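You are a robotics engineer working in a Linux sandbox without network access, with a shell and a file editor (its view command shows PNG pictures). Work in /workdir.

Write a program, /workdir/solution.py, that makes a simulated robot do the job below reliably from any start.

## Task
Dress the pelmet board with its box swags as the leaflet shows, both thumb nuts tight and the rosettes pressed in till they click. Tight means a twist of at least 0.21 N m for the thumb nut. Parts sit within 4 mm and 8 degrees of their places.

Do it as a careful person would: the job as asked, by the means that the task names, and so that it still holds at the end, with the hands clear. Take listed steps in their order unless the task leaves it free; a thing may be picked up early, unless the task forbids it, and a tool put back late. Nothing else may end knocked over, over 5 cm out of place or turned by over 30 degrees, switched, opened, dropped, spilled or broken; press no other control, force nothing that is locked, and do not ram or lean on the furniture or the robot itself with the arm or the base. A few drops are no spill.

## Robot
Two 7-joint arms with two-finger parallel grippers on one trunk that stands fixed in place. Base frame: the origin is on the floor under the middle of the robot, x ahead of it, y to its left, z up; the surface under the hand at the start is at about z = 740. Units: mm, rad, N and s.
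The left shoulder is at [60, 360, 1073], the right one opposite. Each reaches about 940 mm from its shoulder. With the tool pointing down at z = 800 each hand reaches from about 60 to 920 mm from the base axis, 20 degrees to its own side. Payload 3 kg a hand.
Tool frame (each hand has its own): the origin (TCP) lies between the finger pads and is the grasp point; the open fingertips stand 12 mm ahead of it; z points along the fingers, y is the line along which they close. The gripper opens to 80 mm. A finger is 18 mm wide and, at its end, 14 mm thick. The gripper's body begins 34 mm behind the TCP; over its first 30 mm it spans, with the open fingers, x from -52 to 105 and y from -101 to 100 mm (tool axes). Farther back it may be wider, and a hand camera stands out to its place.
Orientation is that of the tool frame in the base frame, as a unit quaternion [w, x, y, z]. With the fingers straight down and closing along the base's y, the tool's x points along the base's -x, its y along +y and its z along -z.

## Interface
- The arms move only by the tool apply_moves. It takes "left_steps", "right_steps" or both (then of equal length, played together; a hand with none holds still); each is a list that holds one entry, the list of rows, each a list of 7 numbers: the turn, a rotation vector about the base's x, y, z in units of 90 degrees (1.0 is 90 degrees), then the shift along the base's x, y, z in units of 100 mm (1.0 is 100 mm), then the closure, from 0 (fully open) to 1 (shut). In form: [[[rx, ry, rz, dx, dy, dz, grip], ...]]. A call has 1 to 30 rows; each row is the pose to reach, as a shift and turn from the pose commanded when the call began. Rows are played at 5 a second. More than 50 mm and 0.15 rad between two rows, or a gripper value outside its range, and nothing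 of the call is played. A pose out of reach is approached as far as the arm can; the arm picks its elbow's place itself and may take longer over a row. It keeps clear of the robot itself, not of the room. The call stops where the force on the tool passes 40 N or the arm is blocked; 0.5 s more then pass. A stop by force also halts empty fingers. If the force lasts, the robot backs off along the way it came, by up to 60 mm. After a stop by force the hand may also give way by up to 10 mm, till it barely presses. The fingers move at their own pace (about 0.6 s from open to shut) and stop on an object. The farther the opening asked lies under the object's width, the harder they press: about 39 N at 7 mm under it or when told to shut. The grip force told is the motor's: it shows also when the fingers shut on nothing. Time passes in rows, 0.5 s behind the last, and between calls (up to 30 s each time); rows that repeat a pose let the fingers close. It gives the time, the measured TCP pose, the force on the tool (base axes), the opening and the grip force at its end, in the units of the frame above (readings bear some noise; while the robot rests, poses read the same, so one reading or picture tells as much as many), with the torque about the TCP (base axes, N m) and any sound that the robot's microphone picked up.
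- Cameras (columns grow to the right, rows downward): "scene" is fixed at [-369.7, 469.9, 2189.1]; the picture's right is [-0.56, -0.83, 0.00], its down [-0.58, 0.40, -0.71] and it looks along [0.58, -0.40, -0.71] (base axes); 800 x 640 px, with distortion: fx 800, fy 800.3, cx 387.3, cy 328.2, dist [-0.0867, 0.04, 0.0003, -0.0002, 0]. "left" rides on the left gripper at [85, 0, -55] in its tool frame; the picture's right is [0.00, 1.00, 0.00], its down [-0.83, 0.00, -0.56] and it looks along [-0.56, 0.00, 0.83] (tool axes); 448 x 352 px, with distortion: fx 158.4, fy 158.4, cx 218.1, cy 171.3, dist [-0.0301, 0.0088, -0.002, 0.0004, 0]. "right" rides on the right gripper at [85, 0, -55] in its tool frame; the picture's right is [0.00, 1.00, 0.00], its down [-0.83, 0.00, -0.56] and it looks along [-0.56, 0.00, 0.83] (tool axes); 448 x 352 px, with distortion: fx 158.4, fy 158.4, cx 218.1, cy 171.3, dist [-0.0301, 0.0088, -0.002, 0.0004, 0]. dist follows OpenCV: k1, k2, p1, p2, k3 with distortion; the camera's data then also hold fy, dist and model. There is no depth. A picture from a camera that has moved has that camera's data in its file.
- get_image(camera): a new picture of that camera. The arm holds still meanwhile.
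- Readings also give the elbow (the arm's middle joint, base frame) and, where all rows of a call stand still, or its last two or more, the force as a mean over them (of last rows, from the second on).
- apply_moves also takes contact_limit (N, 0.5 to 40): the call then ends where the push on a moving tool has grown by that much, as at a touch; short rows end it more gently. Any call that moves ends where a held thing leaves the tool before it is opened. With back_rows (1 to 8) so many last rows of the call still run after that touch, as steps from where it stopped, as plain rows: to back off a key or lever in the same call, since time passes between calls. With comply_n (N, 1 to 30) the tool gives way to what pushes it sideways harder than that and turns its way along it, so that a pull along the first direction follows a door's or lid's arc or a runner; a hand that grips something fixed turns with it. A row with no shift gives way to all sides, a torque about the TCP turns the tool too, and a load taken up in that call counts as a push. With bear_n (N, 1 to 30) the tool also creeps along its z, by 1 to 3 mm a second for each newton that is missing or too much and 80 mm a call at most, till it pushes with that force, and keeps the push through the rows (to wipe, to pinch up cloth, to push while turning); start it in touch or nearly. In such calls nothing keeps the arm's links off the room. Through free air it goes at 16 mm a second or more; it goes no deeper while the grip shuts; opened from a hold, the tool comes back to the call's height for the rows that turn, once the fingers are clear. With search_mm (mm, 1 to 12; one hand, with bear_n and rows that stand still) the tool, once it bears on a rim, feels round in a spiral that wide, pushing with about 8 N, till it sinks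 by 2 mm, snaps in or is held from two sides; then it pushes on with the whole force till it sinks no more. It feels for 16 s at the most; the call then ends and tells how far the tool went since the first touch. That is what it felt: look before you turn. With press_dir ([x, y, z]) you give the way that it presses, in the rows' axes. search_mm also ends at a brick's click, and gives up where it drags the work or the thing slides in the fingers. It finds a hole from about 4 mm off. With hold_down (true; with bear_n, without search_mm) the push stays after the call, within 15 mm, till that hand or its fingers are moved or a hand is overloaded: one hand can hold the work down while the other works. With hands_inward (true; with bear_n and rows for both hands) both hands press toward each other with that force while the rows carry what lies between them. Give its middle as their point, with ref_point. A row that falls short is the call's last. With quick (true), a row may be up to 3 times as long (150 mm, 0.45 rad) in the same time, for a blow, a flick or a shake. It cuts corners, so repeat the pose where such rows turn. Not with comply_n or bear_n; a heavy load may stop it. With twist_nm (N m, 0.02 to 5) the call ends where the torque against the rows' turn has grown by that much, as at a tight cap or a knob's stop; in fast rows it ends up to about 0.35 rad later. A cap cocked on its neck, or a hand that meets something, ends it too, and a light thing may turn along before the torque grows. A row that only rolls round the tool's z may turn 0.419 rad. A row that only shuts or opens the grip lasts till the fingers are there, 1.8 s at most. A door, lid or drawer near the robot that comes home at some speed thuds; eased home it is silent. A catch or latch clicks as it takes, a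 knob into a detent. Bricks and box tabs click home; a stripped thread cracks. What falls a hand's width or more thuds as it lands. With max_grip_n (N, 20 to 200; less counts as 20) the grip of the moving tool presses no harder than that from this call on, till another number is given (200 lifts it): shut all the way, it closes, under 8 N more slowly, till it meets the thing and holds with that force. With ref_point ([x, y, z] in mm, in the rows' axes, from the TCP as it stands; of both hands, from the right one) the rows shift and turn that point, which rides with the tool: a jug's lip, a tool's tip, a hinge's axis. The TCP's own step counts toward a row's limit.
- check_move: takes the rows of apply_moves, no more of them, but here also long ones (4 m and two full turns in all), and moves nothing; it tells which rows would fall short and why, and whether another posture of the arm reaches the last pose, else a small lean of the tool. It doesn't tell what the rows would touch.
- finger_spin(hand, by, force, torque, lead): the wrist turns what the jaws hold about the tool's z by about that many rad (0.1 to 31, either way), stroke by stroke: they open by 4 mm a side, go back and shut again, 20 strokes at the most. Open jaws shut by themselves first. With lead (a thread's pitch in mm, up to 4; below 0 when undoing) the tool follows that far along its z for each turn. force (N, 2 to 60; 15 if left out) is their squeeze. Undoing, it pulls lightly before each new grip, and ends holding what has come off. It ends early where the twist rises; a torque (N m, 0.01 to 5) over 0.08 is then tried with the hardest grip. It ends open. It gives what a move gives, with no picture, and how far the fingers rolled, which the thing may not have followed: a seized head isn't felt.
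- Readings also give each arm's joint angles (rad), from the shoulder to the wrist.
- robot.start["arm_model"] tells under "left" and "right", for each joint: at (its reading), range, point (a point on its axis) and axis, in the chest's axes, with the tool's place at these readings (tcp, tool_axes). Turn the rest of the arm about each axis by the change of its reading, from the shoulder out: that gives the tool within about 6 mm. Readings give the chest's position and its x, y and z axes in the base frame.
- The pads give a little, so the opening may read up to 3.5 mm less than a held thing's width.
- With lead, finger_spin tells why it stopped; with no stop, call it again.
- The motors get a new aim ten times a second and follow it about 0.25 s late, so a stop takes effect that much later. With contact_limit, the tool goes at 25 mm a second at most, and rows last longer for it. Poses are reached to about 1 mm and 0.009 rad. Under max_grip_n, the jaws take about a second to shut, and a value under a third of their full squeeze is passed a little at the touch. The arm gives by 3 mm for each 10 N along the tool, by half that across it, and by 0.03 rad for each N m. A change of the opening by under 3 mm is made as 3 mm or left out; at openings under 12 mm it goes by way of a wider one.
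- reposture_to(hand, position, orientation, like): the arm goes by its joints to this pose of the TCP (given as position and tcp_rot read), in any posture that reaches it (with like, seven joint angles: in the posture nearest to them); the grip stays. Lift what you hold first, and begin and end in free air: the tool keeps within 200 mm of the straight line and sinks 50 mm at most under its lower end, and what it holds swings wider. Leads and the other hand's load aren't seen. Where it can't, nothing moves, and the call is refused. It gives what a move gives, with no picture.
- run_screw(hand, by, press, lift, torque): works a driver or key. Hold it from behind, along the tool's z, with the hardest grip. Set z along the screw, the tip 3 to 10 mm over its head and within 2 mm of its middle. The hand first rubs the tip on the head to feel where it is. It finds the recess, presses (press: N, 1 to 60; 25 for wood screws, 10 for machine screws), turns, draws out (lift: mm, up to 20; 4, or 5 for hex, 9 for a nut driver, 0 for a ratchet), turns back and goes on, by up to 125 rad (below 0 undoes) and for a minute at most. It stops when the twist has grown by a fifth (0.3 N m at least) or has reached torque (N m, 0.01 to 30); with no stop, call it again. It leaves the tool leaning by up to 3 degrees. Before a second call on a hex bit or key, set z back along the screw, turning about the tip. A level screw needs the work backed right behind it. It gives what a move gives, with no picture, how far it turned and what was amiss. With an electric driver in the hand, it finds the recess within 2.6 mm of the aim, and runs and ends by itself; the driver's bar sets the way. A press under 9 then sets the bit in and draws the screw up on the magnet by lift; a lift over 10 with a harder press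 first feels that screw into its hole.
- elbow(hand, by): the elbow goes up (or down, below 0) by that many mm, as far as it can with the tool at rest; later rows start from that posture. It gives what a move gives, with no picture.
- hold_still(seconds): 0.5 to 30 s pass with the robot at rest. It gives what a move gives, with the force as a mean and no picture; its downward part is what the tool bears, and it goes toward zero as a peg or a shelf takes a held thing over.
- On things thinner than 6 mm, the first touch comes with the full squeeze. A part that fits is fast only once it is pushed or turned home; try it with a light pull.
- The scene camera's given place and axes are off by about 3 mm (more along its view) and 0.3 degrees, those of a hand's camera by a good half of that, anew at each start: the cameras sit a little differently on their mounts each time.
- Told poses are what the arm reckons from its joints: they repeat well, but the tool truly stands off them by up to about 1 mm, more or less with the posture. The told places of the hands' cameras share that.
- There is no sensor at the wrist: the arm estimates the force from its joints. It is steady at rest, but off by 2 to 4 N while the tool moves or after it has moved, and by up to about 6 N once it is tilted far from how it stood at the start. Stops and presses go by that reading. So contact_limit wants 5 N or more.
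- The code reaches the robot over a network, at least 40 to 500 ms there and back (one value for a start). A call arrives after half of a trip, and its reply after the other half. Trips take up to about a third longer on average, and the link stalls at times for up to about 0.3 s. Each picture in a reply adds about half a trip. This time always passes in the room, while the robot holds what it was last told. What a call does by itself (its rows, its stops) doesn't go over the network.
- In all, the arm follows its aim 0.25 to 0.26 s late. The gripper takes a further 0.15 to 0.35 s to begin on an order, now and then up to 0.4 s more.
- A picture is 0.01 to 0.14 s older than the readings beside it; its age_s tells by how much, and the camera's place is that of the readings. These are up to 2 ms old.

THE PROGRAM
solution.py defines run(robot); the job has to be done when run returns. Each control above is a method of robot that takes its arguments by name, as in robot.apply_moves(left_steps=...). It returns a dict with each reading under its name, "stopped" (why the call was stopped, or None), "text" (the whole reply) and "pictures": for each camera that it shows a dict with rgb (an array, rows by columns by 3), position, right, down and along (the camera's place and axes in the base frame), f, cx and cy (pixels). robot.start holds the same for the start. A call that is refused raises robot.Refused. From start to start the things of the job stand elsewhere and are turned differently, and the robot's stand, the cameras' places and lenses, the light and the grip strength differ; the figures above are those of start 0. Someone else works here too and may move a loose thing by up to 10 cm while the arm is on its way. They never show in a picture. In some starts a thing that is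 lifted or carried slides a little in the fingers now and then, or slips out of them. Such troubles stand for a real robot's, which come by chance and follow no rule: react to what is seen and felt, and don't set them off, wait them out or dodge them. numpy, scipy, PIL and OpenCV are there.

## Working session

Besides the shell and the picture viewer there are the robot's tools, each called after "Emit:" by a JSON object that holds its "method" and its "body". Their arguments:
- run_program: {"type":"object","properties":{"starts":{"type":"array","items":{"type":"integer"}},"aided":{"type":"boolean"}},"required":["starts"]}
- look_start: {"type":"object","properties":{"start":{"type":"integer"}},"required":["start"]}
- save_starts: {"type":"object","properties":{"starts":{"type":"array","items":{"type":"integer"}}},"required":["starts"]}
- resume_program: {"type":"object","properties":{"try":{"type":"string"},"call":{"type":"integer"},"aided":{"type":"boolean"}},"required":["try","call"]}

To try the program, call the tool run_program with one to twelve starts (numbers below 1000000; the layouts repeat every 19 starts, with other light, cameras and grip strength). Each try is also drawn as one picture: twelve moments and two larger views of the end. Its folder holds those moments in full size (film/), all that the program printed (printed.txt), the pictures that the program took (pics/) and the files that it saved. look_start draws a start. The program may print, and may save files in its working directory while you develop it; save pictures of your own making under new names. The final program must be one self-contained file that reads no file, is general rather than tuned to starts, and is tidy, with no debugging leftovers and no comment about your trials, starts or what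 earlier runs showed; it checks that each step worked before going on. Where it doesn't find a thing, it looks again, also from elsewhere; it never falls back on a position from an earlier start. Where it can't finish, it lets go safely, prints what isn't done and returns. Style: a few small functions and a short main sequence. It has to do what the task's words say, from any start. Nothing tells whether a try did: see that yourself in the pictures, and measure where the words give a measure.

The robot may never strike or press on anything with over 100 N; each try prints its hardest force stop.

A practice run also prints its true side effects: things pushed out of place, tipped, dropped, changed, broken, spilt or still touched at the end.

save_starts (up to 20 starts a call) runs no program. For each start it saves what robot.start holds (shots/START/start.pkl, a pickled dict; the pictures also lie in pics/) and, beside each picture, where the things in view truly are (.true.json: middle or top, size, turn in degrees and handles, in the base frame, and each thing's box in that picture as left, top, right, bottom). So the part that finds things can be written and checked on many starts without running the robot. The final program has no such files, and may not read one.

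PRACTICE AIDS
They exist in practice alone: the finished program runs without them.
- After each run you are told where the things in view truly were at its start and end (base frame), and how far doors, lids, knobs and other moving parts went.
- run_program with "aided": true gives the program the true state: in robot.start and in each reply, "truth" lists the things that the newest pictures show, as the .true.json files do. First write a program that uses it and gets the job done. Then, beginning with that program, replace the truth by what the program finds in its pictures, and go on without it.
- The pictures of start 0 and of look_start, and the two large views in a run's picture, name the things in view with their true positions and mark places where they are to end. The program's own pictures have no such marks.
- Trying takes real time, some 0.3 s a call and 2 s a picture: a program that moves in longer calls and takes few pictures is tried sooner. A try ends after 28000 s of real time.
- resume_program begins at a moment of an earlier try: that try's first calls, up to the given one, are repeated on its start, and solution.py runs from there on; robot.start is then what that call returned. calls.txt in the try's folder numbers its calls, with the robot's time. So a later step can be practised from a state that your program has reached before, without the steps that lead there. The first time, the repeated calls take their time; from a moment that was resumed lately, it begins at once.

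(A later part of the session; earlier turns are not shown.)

Emit:
{"method": "run_program", "body": {"starts": [0,1,2], "aided": true}}

```text
start 0: the program ran to its end; ended at 495 s after 313 calls; force stops 0; side effects: none; picture: runs/033_start0/film.png
truly, at the start (base frame, mm): sample swag middle [587.0, 235.0, 815.0], turned -90.0 degrees; sample swag middle [587.0, -535.0, 815.0], turned -90.0 degrees; pleated tail middle [733.0, 160.0, 832.0], turned -90.0 degrees; pleated tail middle [733.0, -460.0, 832.0], turned -90.0 degrees; fabric bell middle [732.0, 260.0, 858.0], turned -90.0 degrees; cover strip middle [647.0, -173.0, 756.0], turned -90.0 degrees; thumb nut middle [576.0, -149.0, 747.0], turned -62.0 degrees; gold rosette middle [760.0, -554.0, 814.0], turned -90.0 degrees; thumb nut middle [548.0, -91.0, 747.0], turned -84.0 degrees; gold rosette middle [760.0, -626.0, 814.0], turned -90.0 degrees
truly, at the end (base frame, mm): sample swag middle [727.0, -36.0, 870.0], turned -90.0 degrees; sample swag middle [727.0, -265.0, 870.0], turned -90.0 degrees; pleated tail middle [733.0, 160.0, 832.0], turned -90.0 degrees; pleated tail middle [733.0, -460.0, 832.0], turned -90.0 degrees; fabric bell middle [723.0, -150.0, 877.0], turned -90.0 degrees; cover strip middle [598.0, -173.0, 756.0], turned -90.0 degrees; thumb nut middle [542.0, -300.0, 747.0], turned -69.0 degrees; gold rosette middle [760.0, -554.0, 814.0], turned -90.0 degrees; thumb nut middle [543.0, -50.0, 747.0], turned -83.0 degrees; gold rosette middle [760.0, -626.0, 814.0], turned -90.0 degrees
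c188 the swag does not go on; 3 more tries
c255 the bell does not sit in its place; 3 more tries
c276 no bell is to be seen; 2 more tries
c294 no bell is to be seen; 1 more tries
c312 no bell is to be seen; 0 more tries
c312 Gave up: no bell is to be seen. Not done: the bell, the left tail, the right tail, the cover strip, the right thumb nut, the left thumb nut, the left rosette, the right rosette

start 1: the program ran to its end; ended at 1230 s after 554 calls; force stops 0; side effects: none; picture: runs/033_start1/film.png
truly, at the start (base frame, mm): sample swag middle [587.0, 235.0, 815.0], turned -90.0 degrees; sample swag middle [587.0, -535.0, 815.0], turned -90.0 degrees; pleated tail middle [733.0, 160.0, 832.0], turned -90.0 degrees; pleated tail middle [733.0, -460.0, 832.0], turned -90.0 degrees; fabric bell middle [732.0, 260.0, 858.0], turned -90.0 degrees; cover strip middle [665.0, -131.0, 756.0], turned -95.0 degrees; thumb nut middle [560.0, -51.0, 747.0], turned -120.0 degrees; gold rosette middle [760.0, -554.0, 814.0], turned -90.0 degrees; thumb nut middle [583.0, -154.0, 747.0], turned -87.0 degrees; gold rosette middle [760.0, -626.0, 814.0], turned -90.0 degrees
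truly, at the end (base frame, mm): sample swag middle [727.0, -36.0, 870.0], turned -90.0 degrees; sample swag middle [727.0, -264.0, 870.0], turned -90.0 degrees; pleated tail middle [723.0, 51.0, 852.0], turned -90.0 degrees; pleated tail middle [723.0, -352.0, 852.0], turned -89.0 degrees; fabric bell middle [722.0, -151.0, 877.0], turned -90.0 degrees; cover strip middle [751.0, -150.0, 943.0], turned -90.0 degrees; thumb nut middle [764.0, -40.0, 956.0], turned -123.0 degrees; gold rosette middle [761.0, -554.0, 817.0], turned -90.0 degrees; thumb nut middle [764.0, -260.0, 956.0], turned -99.0 degrees; gold rosette middle [761.0, -625.0, 818.0], turned -90.0 degrees
solution.py:185: RuntimeWarning: invalid value encountered in divide
  rim.append(np.c_[start + share * way, np.tile(way / norm(way), (count, 1))])
c259 the cover strip is no longer as it was gripped; 3 more tries
c423 the rosette does not go on; 3 more tries
c474 the rosette does not go on; 2 more tries
c528 the rosette does not go on; 1 more tries
c552 the rosette is no longer as it was gripped; 0 more tries
c552 Gave up: the rosette is no longer as it was gripped. Not done: the left rosette, the right rosette

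start 2: the program ran to its end; ended at 1320 s after 487 calls; force stops 0; side effects: none; picture: runs/033_start2/film.png
truly, at the start (base frame, mm): sample swag middle [587.0, 235.0, 815.0], turned -90.0 degrees; sample swag middle [587.0, -535.0, 815.0], turned -90.0 degrees; pleated tail middle [733.0, 160.0, 832.0], turned -90.0 degrees; pleated tail middle [733.0, -460.0, 832.0], turned -90.0 degrees; fabric bell middle [732.0, 260.0, 858.0], turned -90.0 degrees; cover strip middle [650.0, -170.0, 756.0], turned -90.0 degrees; thumb nut middle [586.0, -142.0, 747.0], turned -96.0 degrees; gold rosette middle [761.0, -554.0, 814.0], turned -90.0 degrees; thumb nut middle [573.0, -209.0, 747.0], turned -102.0 degrees; gold rosette middle [761.0, -626.0, 814.0], turned -90.0 degrees
truly, at the end (base frame, mm): sample swag middle [727.0, -35.0, 870.0], turned -90.0 degrees; sample swag middle [727.0, -264.0, 870.0], turned -90.0 degrees; pleated tail middle [723.0, 52.0, 851.0], turned -90.0 degrees; pleated tail middle [723.0, -351.0, 852.0], turned -90.0 degrees; fabric bell middle [722.0, -150.0, 877.0], turned -90.0 degrees; cover strip middle [752.0, -150.0, 943.0], turned -90.0 degrees; thumb nut middle [764.0, -40.0, 956.0], turned -110.0 degrees; gold rosette middle [761.0, -556.0, 816.0], turned -88.0 degrees; thumb nut middle [764.0, -260.0, 956.0], turned -124.0 degrees; gold rosette middle [715.0, 52.0, 944.0], turned -90.0 degrees
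solution.py:185: RuntimeWarning: invalid value encountered in divide
  rim.append(np.c_[start + share * way, np.tile(way / norm(way), (count, 1))])
c240 the cover strip is no longer as it was gripped; 3 more tries
c388 the rosette does not go on; 3 more tries
c435 the rosette does not click in; 2 more tries
c460 stopped in row 4 (right hand): the force on the tool changed by as much as was asked; 1 more tries
c485 stopped in row 4 (right hand): the force on the tool changed by as much as was asked; 0 more tries
c485 Gave up: stopped in row 4 (right hand): the force on the tool changed by as much as was asked. Not done: the left rosette, the right rosette
```

```bash
cd /workdir && sed -n '/== hang/,$p' runs/033_start0/log.txt | grep -v 'open/apply' | cut -c1-190 | head -110
```

```text
== hang ['swag', 114] call 67
  c70 v16 search [-141.   384.7    0.1] [0.8 1.  1. ] | [-135.5  245.4    0.3] [0.6 0.4 0. ] | [-141.1  408.4   -1.9] [0.5 0.3 0. ]
  c73 v17 home_in at [-140.64  385.25  -43.57   -0.     -0.      0.06] moved [ 0.38  0.56  0.91 -0.   -0.   -0.09] [0.88 0.95 1.  ]
      TRUTH sample swag [685. -36. 896. -90.   0.] tool [689.43 -12.51 966.37]
  c82 v18 measure at  moved [-0.27 -0.   -0.64 -0.06 -0.33 -0.01] [0.8 1.  1. ]
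  c82 v18 locate at [-0.28  0.45 -0.04  0.    0.    0.  ] moved [-0.28  0.45 -0.04  0.    0.    0.  ] [0.33 1.  ]
  c89 t140 l sink/apply_ [ -6.19 138.12  25.25  -0.09   0.41 -90.05] F [-2.3, -2.0, -1.6] o 33.5  stopped in row 7 (left hand): the force on the tool changed by as much as was asked; the com
      TRUTH sample swag [727. -35. 879. -90.   0.] tool [731.46 -11.96 949.03]
  c90 v19 measure at  moved [-0.01  0.06 -0.01 -0.05  0.08  0.02] [0.9 1.  1. ]
      TRUTH sample swag [688. -36. 898. -90.   1.] tool [691.24 -12.41 968.07]
  c93 v20 measure at  moved [-0.    0.08 -0.03 -0.04  0.04  0.05] [0.86 1.   1.  ]
  c93 v20 locate at [-0.36  0.31 -0.09  0.    0.    0.  ] moved [-0.36  0.31 -0.09  0.    0.    0.  ] [0.12 1.  ]
  c96 t151 l sink/apply_ [ -6.39 138.23  16.45  -0.22   0.16 -90.05] F [-1.7, -1.5, 0.8] o 33.5  stopped in row 18 (left hand): the force on the tool changed by as much as was asked; the com
      TRUTH sample swag [727. -35. 870. -90.   0.] tool [731.38 -12.15 940.28]
  c97 v21 measure at  moved [ 0.04 -0.03  0.11  0.02 -0.03 -0.02] [0.9 1.  1. ]
  c100 v22 check_placed at [ -0.84 114.76  11.38  -0.06   0.    -0.02] moved [-0.47  0.46  0.46 -0.06  0.   -0.02] [0.97 1.   1.  ]
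== hang ['swag', -114] call 100
  c104 v23 search [-142.7 -385.4    0. ] [0.9 1.  1. ] | [-137.4 -252.1   -0.2] [0.7 0.4 0. ] | [-142.8 -409.3    2.6] [0.5 0.  0.3]
  c107 v24 home_in at [-140.79 -384.32  -44.08    0.     -0.     -0.07] moved [ 1.92  1.08  0.5   0.   -0.   -0.08] [0.92 1.   1.  ]
      TRUTH sample swag [ 685. -265.  896.  -90.    1.] tool [ 690.12 -288.57  966.43]
  c116 v25 measure at  moved [ 0.05  0.05 -0.59  0.09  0.13  0.32] [0.65 1.   0.85]
  c116 v25 locate at [-0.23  0.36  0.32 -0.    0.   -0.  ] moved [-0.23  0.36  0.32 -0.    0.   -0.  ] [0.04 1.  ]
  c129 t199 r sink/apply_ [  -6.35 -137.28   26.55    0.29    0.09   90.43] F [0.4, -1.6, 1.3] o 33.5  stopped in row 6 (right hand): the force on the tool changed by as much as was asked; t
      TRUTH sample swag [ 727. -265.  880.  -90.    1.] tool [ 731.84 -288.24  950.4 ]
  c130 v26 measure at  moved [-0.34 -0.07  0.35  0.02  0.72  0.12] [0.9 1.  0.9]
  c133 v27 measure at  moved [ 0.35  0.11 -0.43  0.07  0.27  0.22] [0.68 1.   0.9 ]
  c133 v27 locate at [-0.29  0.26  0.25 -0.    0.   -0.  ] moved [-0.29  0.26  0.25 -0.    0.   -0.  ] [0. 1.]
  c146 t219 r sink/apply_ [  -6.55 -137.07   20.85    0.67   -0.42   90.84] F [-0.4, -2.0, 0.4] o 33.5  stopped in row 12 (right hand): the force on the tool changed by as much as was asked;
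      TRUTH sample swag [ 727. -266.  874.  -90.    2.] tool [ 731.83 -287.84  944.95]
  c147 v28 measure at  moved [-0.35 -0.1   0.31  0.06  1.52  0.3 ] [0.89 1.   0.95]
  c150 v29 measure at  moved [ 0.37  0.09 -0.45  0.05  0.23  0.27] [0.68 1.   1.  ]
  c150 v29 locate at [-0.21  0.35 -0.12 -0.    0.   -0.  ] moved [-0.21  0.35 -0.12 -0.    0.   -0.  ] [0.25 1.  ]
  c163 t239 r sink/apply_ [  -6.65 -136.77   20.75    2.46   -1.83   91.63] F [0.8, -1.6, -0.7] o 33.5  stopped in row 12 (right hand): the force on the tool changed by as much as was asked;
  c164 v30 measure at  moved [-0.54 -0.14  0.4   0.12  2.72  0.4 ] [0.93 1.   1.  ]
      TRUTH sample swag [ 686. -264.  894.  -90.    0.] tool [ 690.84 -288.39  964.46]
  c167 v31 measure at  moved [ 0.35  0.13 -0.42  0.03  0.18  0.31] [0.62 1.   1.  ]
  c167 v31 locate at [-0.3   0.13  0.3  -0.   -0.   -0.  ] moved [-0.3   0.13  0.3  -0.   -0.   -0.  ] [0. 1.]
  c178 t257 r sink/apply_ [  -6.35 -137.57   23.35    5.27   -3.87   91.81] F [-7.5, -1.6, 2.4] o 33.9  stopped in row 9 (right hand): the force on the tool changed by as much as was asked; 
      TRUTH sample swag [ 727. -266.  877.  -90.    2.] tool [ 731.99 -288.52  947.33]
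  c179 v32 measure at  moved [-0.44 -0.04  0.41  0.15  1.65  0.04] [0.93 1.   0.95]
  c186 t271 r sink/apply_ [-146.7  -409.1   -37.75    6.42   -5.03   91.68] F [-0.7, -0.9, 1.3] o 33.9  stopped in row 18 (right hand): the force on the tool changed by as much as was asked;
!! the swag does not go on; 3 more tries
  c192 v33 search [-142.8 -385.3   -0.4] [0.9 1.  1. ] | [-137.3 -252.2   -0.4] [0.7 0.4 0. ] | [-143.1 -409.2    2. ] [0.5 0.  0.3]
  c195 v34 home_in at [-141.   -384.3   -44.27    0.     -0.     -0.53] moved [ 1.84  1.03  0.17  0.   -0.   -0.08] [0.92 1.   1.  ]
  c204 v35 measure at  moved [-0.35  0.01 -1.07  0.13 -0.27 -0.17] [0.71 1.   1.  ]
  c204 v35 locate at [-0.22  0.16  0.26 -0.    0.   -0.  ] moved [-0.22  0.16  0.26 -0.    0.   -0.  ] [0.04 1.  ]
  c217 t317 r sink/apply_ [  -6.55 -137.48   26.85   -0.35    0.73   90.11] F [-7.9, -0.7, 3.5] o 33.5  stopped in row 8 (right hand): the force on the tool changed by as much as was asked; 
  c218 v36 measure at  moved [-0.14 -0.01  0.27  0.02  0.65  0.32] [0.9 1.  0.9]
      TRUTH sample swag [ 688. -265.  899.  -89.    0.] tool [ 693.3  -288.95  968.94]
  c221 v37 measure at  moved [ 0.41  0.04 -0.38  0.05 -0.07  0.22] [0.69 1.   1.  ]
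  c221 v37 locate at [-0.37 -0.04  0.52 -0.    0.   -0.  ] moved [-0.37 -0.04  0.52 -0.    0.   -0.  ] [0.46 1.  ]
  c224 t328 r sink/apply_ [  -6.45 -138.27   16.15    0.41   -0.16   90.11] F [0.8, -0.9, 1.3] o 33.5  stopped in row 17 (right hand): the force on the tool changed by as much as was asked; 
      TRUTH sample swag [ 727. -265.  870.  -90.    0.] tool [ 731.89 -288.92  939.93]
  c225 v38 measure at  moved [-0.28 -0.05  0.3   0.   -0.12 -0.16] [0.92 1.   1.  ]
  c228 v39 check_placed at [  -0.02 -113.74   10.77    0.     -0.04   -0.04] moved [ 0.35  0.3  -0.75  0.   -0.04 -0.04] [0.95 1.   1.  ]
== hang ['bell', 0] call 228
  c233 v40 search [ 10.1 410.   -0. ] [0.9 1.  1. ] | [  9.9 309.3   0.1] [0.4 1.  1. ] | [-15.8 332.4  38.2] [0.1 0.4 0. ]
  c237 v41 home_in at [  9.79 410.94  -7.78  -0.     0.     0.13] moved [-0.34  0.89  0.61 -0.   -0.    0.15] [0.88 1.   1.  ]
      TRUTH fabric bell [ 681. -150.  904.  -90.    1.] tool [ 686.56 -150.18  967.63]
  c246 v42 measure at  moved [ 0.55  0.08 -1.18  0.08  0.59 -0.13] [0.97 0.85 0.75]
  c246 v42 locate at [ 0.    0.98  0.7   0.   -0.    0.  ] moved [ 0.    0.98  0.7   0.   -0.    0.  ] [1. 1.]
  c251 t375 l sink/apply_ [  -9.32    0.63   17.25   38.48    0.05 -175.67] F [-1.6, 0.3, 4.3] o 56.9   
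      TRUTH fabric bell [ 722. -150.  878.  -90.    0.] tool [ 728.57 -149.72  941.26]
  c252 v43 measure at  moved [ 0.23 -0.06 -0.04 -0.03  0.24  0.07] [0.69 1.   0.95]
  c255 v44 check_placed at [ 0.14  1.24 12.21  0.03  0.04  0.05] moved [0.14 0.25 0.51 0.03 0.04 0.05] [0.39 1.   1.  ]
!! the bell does not sit in its place; 3 more tries
  c260 v45 search [  9.5 309.5  -0.5] [0.5 1.  1. ] | [-119.5  259.     0. ] [0.4 0.  0. ] | [-16.  331.7  38.7] [0.1 0.4 0. ]
  c264 v46 search [   7.3 -310.3    0.2] [0.5 1.  1. ] | [-120.8 -288.8   -0.6] [0.5 0.2 0. ] | [-120.7 -263.2   -0.2] [0.3 0.  0. ]
  c267 v47 search [  8.9 309.8   0.1] [0.5 1.  1. ] | [-61.5 306.1  -0. ] [0.4 0.5 0.1] | [-46.6 326.8  36.1] [0.3 0.4 0.3]
  c270 v48 search [   7.3 -310.1    0.1] [0.5 1.  1. ] | [-149.6 -258.4    0.2] [0.4 0.2 0. ] | [ -49.5 -328.2  -35.2] [0.3 0.  0.2]
  c273 v49 search [ 10.1 308.1  -0. ] [0.4 1.  1. ] | [-17.3 369.7  14.2] [0.3 0.  0.4] | [ -6.1 335.2  24.4] [0.3 0.3 0. ]
  c276 v50 search [   7.  -310.1   -0.1] [0.4 1.  1. ] | [ -59.3 -385.5  -30.1] [0.2 0.1 0.2] | [  -9.4 -338.5  -24.4] [0.3 0.  0.3]
!! no bell is to be seen; 2 more tries
  c279 v51 search [  9.9 309.7  -0.2] [0.6 1.  1. ] | [-14.7 331.7  38.5] [0.2 0.4 0. ] | [-119.2  259.    -0.1] [0.5 0.  0. ]
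  c282 v52 search [   6.5 -310.4   -0.1] [0.4 1.  1. ] | [-121.3 -289.    -0.5] [0.5 0.3 0. ] | [ -18.1 -331.6  -38.9] [0.2 0.  0.4]
  c285 v53 search [ 10.2 310.    0.3] [0.5 1.  1. ] | [-61.6 305.3  -1.6] [0.4 0.5 0.4] | [-18.1 312.3   5.1] [0.3 0.  0.2]
  c288 v54 search [   7.2 -310.1    0.5] [0.5 1.  1. ] | [ -49.5 -328.4  -35.3] [0.3 0.  0.3] | [-149.3 -259.3    0.2] [0.4 0.1 0. ]
  c291 v55 search [ 10.1 308.    0.5] [0.4 1.  1. ] | [-17.6 369.7  14.1] [0.3 0.  0.3] | [ -5.9 334.7  24.9] [0.3 0.2 0. ]
  c294 v56 search [   6.8 -310.4    0.1] [0.4 1.  1. ] | [-112.3 -342.6   -0.4] [0.3 0.3 0. ] | [  -9.3 -338.6  -23.7] [0.2 0.  0.3]
!! no bell is to be seen; 1 more tries
  c297 v57 search [  9.6 309.6  -0.5] [0.6 1.  1. ] | [-119.   258.4   -0.1] [0.5 0.  0. ] | [-18.5 333.4  39.9] [0.2 0.3 0. ]
  c300 v58 search [   6.9 -310.3    0.1] [0.5 1.  1. ] | [-121.3 -288.6   -0.2] [0.4 0.4 0. ] | [ -18.5 -330.9  -39.3] [0.3 0.  0.2]
  c303 v59 search [ 10.3 310.2   0.2] [0.5 1.  1. ] | [-62.  304.8  -1.4] [0.4 0.4 0.4] | [-47.  327.   35.7] [0.3 0.4 0. ]
  c306 v60 search [   7.6 -310.    -0. ] [0.6 1.  1. ] | [-149.  -258.5    0.6] [0.4 0.2 0. ] | [ -49.3 -328.1  -35.1] [0.3 0.  0.2]
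  c309 v61 search [ 10.1 308.3   0.3] [0.4 1.  1. ] | [-17.8 369.9  14.8] [0.2 0.  0.6] | [ -6.3 335.4  24.9] [0.3 0.5 0. ]
  c312 v62 search [   6.7 -310.2    0.2] [0.4 1.  1. ] | [ -57.5 -382.5  -31.3] [0.2 0.1 0.4] | [-112.4 -341.3   -0.4] [0.4 0.2 0. ]
!! no bell is to be seen; 0 more tries
!! Gave up: no bell is to be seen. Not done: the bell, the left tail, the right tail, the cover strip, the right thumb nut, the left thumb nut, the left rosette, the right rosette
```

```bash
cd /workdir && for s in 1 2; do sed -n '/== hang/,/== lay/p' runs/033_start$s/log.txt | grep -v 'open/apply\|search' | sed 's/stopped in row \([0-9]*\).*/row \1/' | cut -c1-150; done
```

```text
== hang ['swag', 114] call 67
  c73 v17 home_in at [-139.58  384.93  -43.85   -0.     -0.     -0.14] moved [ 0.85 -0.26  0.57 -0.   -0.   -0.02] [0.9 1.  1. ]
      TRUTH sample swag [685. -36. 896. -90.   1.] tool [688.98 -12.23 968.09]
  c82 v18 measure at  moved [ 0.35 -0.03 -0.24 -0.06 -0.29 -0.04] [0.76 0.85 1.  ]
  c82 v18 locate at [ 0.51 -0.16  0.35  0.    0.   -0.  ] moved [ 0.51 -0.16  0.35  0.    0.   -0.  ] [0.08 1.  ]
  c85 t143 l sink/apply_ [ -5.21 137.81  16.82  -0.14   0.24 -90.13] F [-1.9, 0.3, -1.4] o 33.6  row 16
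      TRUTH sample swag [727. -36. 870. -90.   0.] tool [731.38 -12.34 941.51]
  c86 v19 measure at  moved [-0.18  0.1   0.2  -0.06 -0.1   0.14] [0.87 1.   1.  ]
  c89 v20 check_placed at [  0.51 113.76  11.47  -0.07   0.02  -0.11] moved [-0.   -0.08  0.11 -0.07  0.02 -0.11] [0.95 1.   1.  ]
== hang ['swag', -114] call 89
  c96 v22 home_in at [-140.61 -384.01  -43.63    0.     -0.     -0.14] moved [ 1.38  0.65  0.79  0.   -0.   -0.17] [0.9 1.  1. ]
      TRUTH sample swag [ 686. -265.  896.  -90.    1.] tool [ 689.39 -288.33  966.31]
  c105 v23 measure at  moved [ 0.54 -0.01 -0.67  0.1  -0.14  0.29] [0.63 1.   0.95]
  c105 v23 locate at [ 0.07  0.2   0.28 -0.    0.   -0.  ] moved [ 0.07  0.2   0.28 -0.    0.   -0.  ] [0.12 1.  ]
  c110 t187 r sink/apply_ [  -5.45 -137.39   16.43    0.24    0.15   90.11] F [-3.2, 0.2, 1.1] o 33.6  row 18
      TRUTH sample swag [ 727. -264.  870.  -90.    0.] tool [ 731.76 -287.49  940.66]
  c111 v24 measure at  moved [-0.26 -0.03  0.41  0.04  0.09 -0.07] [0.92 1.   0.8 ]
  c114 v25 check_placed at [   0.26 -113.17   11.31   -0.07   -0.01   -0.11] moved [ 0.19  0.63  0.02 -0.07 -0.01 -0.11] [0.95 1.   1.  ]
== hang ['bell', 0] call 114
  c123 v27 home_in at [ 10.07 410.18  -8.21  -0.    -0.    -0.02] moved [-0.11  0.68  0.2  -0.   -0.   -0.04] [0.86 1.   1.  ]
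      TRUTH fabric bell [ 680. -151.  904.  -90.    0.] tool [ 685.75 -150.41  968.  ]
  c132 v28 measure at  moved [ 1.08 -0.07 -0.75  0.07  0.54 -0.09] [0.95 0.8  0.85]
  c132 v28 locate at [ 0.55  0.09  0.82  0.   -0.    0.  ] moved [ 0.55  0.09  0.82  0.   -0.    0.  ] [1. 1.]
  c136 t236 l sink/apply_ [  -8.83   -0.28   17.17   38.16    0.13 -175.84] F [-1.1, 0.7, -2.4] o 57.2  row 19
      TRUTH fabric bell [ 721. -151.  878.  -90.    0.] tool [ 727.41 -150.43  941.71]
  c137 v29 measure at  moved [ 0.53  0.13 -0.19 -0.03  0.53  0.01] [0.69 0.95 1.  ]
      TRUTH fabric bell [ 723. -151.  877.  -90.    1.] tool [ 727.43 -150.13  986.9 ]
  c140 v30 check_placed at [ 0.05 -0.13 12.61 -0.01  0.05 -0.29] moved [-0.5  -0.22  0.79 -0.01  0.05 -0.3 ] [0.61 1.   1.  ]
== hang ['tail', 202] call 140
  c148 v32 home_in at [ 10.31 310.47  -7.27  -0.    -0.    -0.23] moved [ 0.44  1.45  1.04 -0.   -0.   -0.49] [1. 1. 1.]
      TRUTH pleated tail [681.  52. 876. -90.   0.] tool [680.86  51.99 966.98]
  c157 v33 measure at  moved [ 0.67  0.12 -0.46 -0.4   0.31  0.45] [0.63 1.   1.  ]
  c157 v33 locate at [ 0.75  0.32  0.47  0.    0.   -0.01] moved [ 0.75  0.32  0.47  0.    0.   -0.01] [1. 1.]
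  c161 t279 l sink/apply_ [-12.96 201.32  17.29  -0.27   0.11 -89.72] F [-2.1, 1.6, -0.3] o 49.4  row 17
      TRUTH pleated tail [723.  51. 852. -90.   0.] tool [723.51  51.02 942.38]
  c162 v34 measure at  moved [ 0.14 -0.2  -0.01  0.08  0.14  0.02] [0.7  1.   0.95]
  c165 v35 check_placed at [  0.47 201.81  11.93  -0.01  -0.1   -0.26] moved [-0.3  -0.51  0.44 -0.02 -0.1  -0.25] [0.92 1.   1.  ]
== hang ['tail', -202] call 165
  c173 v37 home_in at [   9.53 -309.37   -7.19    0.      0.     -0.03] moved [ 0.95 -0.02  0.99  0.    0.    0.1 ] [1. 1. 1.]
      TRUTH pleated tail [ 682. -354.  877.  -90.    0.] tool [ 681.83 -352.24  965.73]
  c182 v38 measure at  moved [ 1.77 -0.03 -0.89  0.09  0.7  -0.04] [0.59 1.   1.  ]
  c182 v38 locate at [ 0.34  0.03  0.28 -0.    0.    0.  ] moved [ 0.34  0.03  0.28 -0.    0.    0.  ] [0.92 1.  ]
  c188 t321 r sink/apply_ [ -13.6  -200.98   24.35    0.24   -0.36   89.95] F [-0.2, -0.7, 0.6] o 49.4  row 10
      TRUTH pleated tail [ 724. -351.  860.  -90.    0.] tool [ 723.61 -350.67  948.66]
  c189 v39 measure at  moved [ 0.18  0.05 -0.1  -0.04  0.07  0.15] [0.62 1.   1.  ]
      TRUTH pleated tail [ 681. -351.  876.  -90.    1.] tool [ 681.86 -351.18  965.61]
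  c192 v40 measure at  moved [-0.23 -0.2   0.15  0.18  0.03 -0.06] [0.64 1.   1.  ]
  c192 v40 locate at [ 0.06  0.31  0.32 -0.    0.    0.  ] moved [ 0.06  0.31  0.32 -0.    0.    0.  ] [0.96 1.  ]
  c202 t339 r sink/apply_ [ -13.5  -200.88   23.65    0.75   -0.49   90.11] F [0.1, -0.5, 0.3] o 49.4  row 10
  c203 v41 measure at  moved [ 0.26  0.2  -0.12 -0.05 -0.1   0.04] [0.61 1.   1.  ]
  c206 v42 measure at  moved [-0.19 -0.19  0.07  0.17  0.19  0.  ] [0.61 1.   1.  ]
  c206 v42 locate at [-0.02  0.32  0.35 -0.    0.    0.  ] moved [-0.02  0.32  0.35 -0.    0.    0.  ] [1. 1.]
  c212 t354 r sink/apply_ [ -13.5  -200.88   16.55    0.75   -0.36   89.95] F [-0.6, -1.9, 1.2] o 49.4  row 16
      TRUTH pleated tail [ 723. -351.  852.  -90.    1.] tool [ 723.43 -350.69  941.11]
  c213 v43 measure at  moved [-0.06  0.2   0.13 -0.05 -0.38  0.09] [0.61 1.   0.9 ]
      TRUTH pleated tail [ 724. -352.  851.  -89.    1.] tool [ 722.63 -350.22  985.47]
  c216 v44 check_placed at [   0.24 -201.24   11.87    0.02   -0.1     0.58] moved [ 0.25  0.44  0.51  0.02 -0.1   0.58] [0.86 1.   1.  ]
== lay_strip [] call 216
== hang ['swag', 114] call 61
  c67 v17 home_in at [-140.52  385.25  -45.12   -0.     -0.     -0.32] moved [ 0.9  -0.55 -0.23 -0.   -0.    0.05] [0.88 1.   1.  ]
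      TRUTH sample swag [685. -36. 896. -90.   1.] tool [689.05 -11.41 966.32]
  c76 v18 measure at  moved [-0.03 -0.15 -0.41 -0.04  0.03  0.08] [0.8 1.  1. ]
  c76 v18 locate at [-0.56  1.   -0.34 -0.   -0.    0.  ] moved [-0.56  1.   -0.34 -0.   -0.    0.  ] [0.04 1.  ]
  c85 t158 l sink/apply_ [ -5.76 139.22  15.05  -0.15   0.11 -90.  ] F [-4.4, 0.8, 4.0] o 33.6   
      TRUTH sample swag [727. -36. 871. -90.   1.] tool [730.83 -10.43 940.45]
  c86 v19 measure at  moved [-0.09  0.09  0.29 -0.1  -0.71  0.34] [0.9 1.  1. ]
  c89 v20 check_placed at [ -0.39 114.63   9.54  -0.02  -0.02  -0.38] moved [ 0.18 -0.37 -1.11 -0.01 -0.02 -0.38] [0.95 1.   1.  ]
== hang ['swag', -114] call 89
  c96 v22 home_in at [-140.89 -384.28  -43.64    0.     -0.     -0.08] moved [ 1.2   0.45  0.67  0.   -0.   -0.14] [0.9 1.  1. ]
      TRUTH sample swag [ 686. -264.  896.  -90.    1.] tool [ 689.82 -288.36  967.02]
  c105 v23 measure at  moved [ 0.62  0.    0.09  0.09 -0.08  0.24] [0.66 1.   0.9 ]
  c105 v23 locate at [-0.28 -0.05  0.25 -0.    0.   -0.  ] moved [-0.28 -0.05  0.25 -0.    0.   -0.  ] [0.12 1.  ]
  c109 t205 r sink/apply_ [  -6.27 -137.88   16.18    0.11    0.27   90.24] F [1.4, -0.6, 2.3] o 33.6  row 18
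      TRUTH sample swag [ 727. -264.  870.  -90.    0.] tool [ 731.31 -287.95  941.63]
  c110 v24 measure at  moved [-0.29 -0.08  0.39  0.06 -0.13 -0.11] [0.92 1.   0.7 ]
  c113 v25 check_placed at [  -0.28 -113.69   11.19   -0.01   -0.      0.06] moved [-0.    0.37 -0.06 -0.01 -0.    0.06] [0.95 1.   1.  ]
== hang ['bell', 0] call 113
  c122 v27 home_in at [ 10.3  410.62  -9.12  -0.    -0.    -0.38] moved [ 1.95  0.5  -0.63 -0.   -0.   -0.32] [0.75 1.   1.  ]
      TRUTH fabric bell [ 680. -150.  905.  -90.    0.] tool [ 686.49 -149.47  968.46]
  c131 v28 measure at  moved [ 0.49 -0.06 -0.52 -0.07  0.73  0.15] [0.95 0.8  0.8 ]
  c131 v28 locate at [ 0.23  0.68  0.5  -0.    0.   -0.01] moved [ 0.23  0.68  0.5  -0.    0.   -0.01] [1. 1.]
  c138 t260 l sink/apply_ [  -8.56    0.23   16.11   38.14    0.29 -175.76] F [0.3, -0.1, 2.5] o 57.1   
      TRUTH fabric bell [ 721. -150.  878.  -90.    1.] tool [ 728.19 -149.61  941.27]
  c139 v29 measure at  moved [ 0.49 -0.05 -0.05 -0.05  0.38  0.08] [0.9 1.  0.9]
      TRUTH fabric bell [ 723. -150.  877.  -90.    1.] tool [ 728.37 -149.08  983.98]
  c142 v30 check_placed at [-0.26  0.85 11.07 -0.03  0.05 -0.22] moved [-0.49  0.17 -0.43 -0.03  0.05 -0.21] [0.45 1.   1.  ]
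== hang ['tail', 202] call 142
  c150 v32 home_in at [  9.58 310.55  -8.53   0.    -0.    -0.47] moved [ 1.95  0.64 -0.14  0.   -0.   -0.1 ] [1. 1. 1.]
      TRUTH pleated tail [681.  51. 878. -89.   0.] tool [681.19  52.38 967.64]
  c159 v33 measure at  moved [-0.03  0.08 -0.81 -0.41  0.46  0.11] [0.54 1.   1.  ]
  c159 v33 locate at [-0.18  0.92 -0.34 -0.    0.   -0.01] moved [-0.18  0.92 -0.34 -0.    0.   -0.01] [0.96 1.  ]
  c171 t318 l sink/apply_ [-14.36 202.83  15.62  -0.15  -0.15 -89.44] F [-0.3, 1.2, 4.2] o 49.2   
      TRUTH pleated tail [723.  52. 851. -89.   0.] tool [722.2   52.93 940.56]
  c172 v34 measure at  moved [ 0.42 -0.25 -0.24 -0.03 -0.05  0.02] [0.62 1.   1.  ]
  c175 v35 check_placed at [ -0.91 202.7   10.3    0.07  -0.12   0.07] moved [-0.75 -0.22 -0.36  0.07 -0.12  0.08] [0.92 1.   1.  ]
== hang ['tail', -202] call 175
  c183 v37 home_in at [   9.64 -310.04   -7.29    0.     -0.      0.07] moved [ 1.6  -0.43  0.94  0.   -0.    0.14] [1. 1. 1.]
      TRUTH pleated tail [ 681. -353.  878.  -90.    0.] tool [ 681.83 -352.83  968.08]
  c192 v38 measure at  moved [ 1.37 -0.02 -0.81  0.11  0.63  0.01] [0.68 1.   1.  ]
  c192 v38 locate at [-0.13 -0.2   0.26 -0.    0.   -0.  ] moved [-0.13 -0.2   0.26 -0.    0.   -0.  ] [1. 1.]
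  c195 t364 r sink/apply_ [ -14.16 -201.07   16.41    0.11   -0.11   90.24] F [0.2, 0.2, 1.7] o 49.2  row 19
      TRUTH pleated tail [ 723. -351.  852.  -90.    0.] tool [ 723.77 -351.26  941.73]
  c196 v39 measure at  moved [-0.41  0.03  0.44  0.07 -0.57  0.01] [0.67 1.   0.85]
      TRUTH pleated tail [ 725. -351.  851.  -90.    1.] tool [ 723.79 -351.24  986.55]
  c199 v40 check_placed at [  -0.07 -201.41   11.69    0.07   -0.13    0.17] moved [ 0.06  0.8   0.42  0.07 -0.13  0.17] [0.86 1.   1.  ]
== lay_strip [] call 199
```

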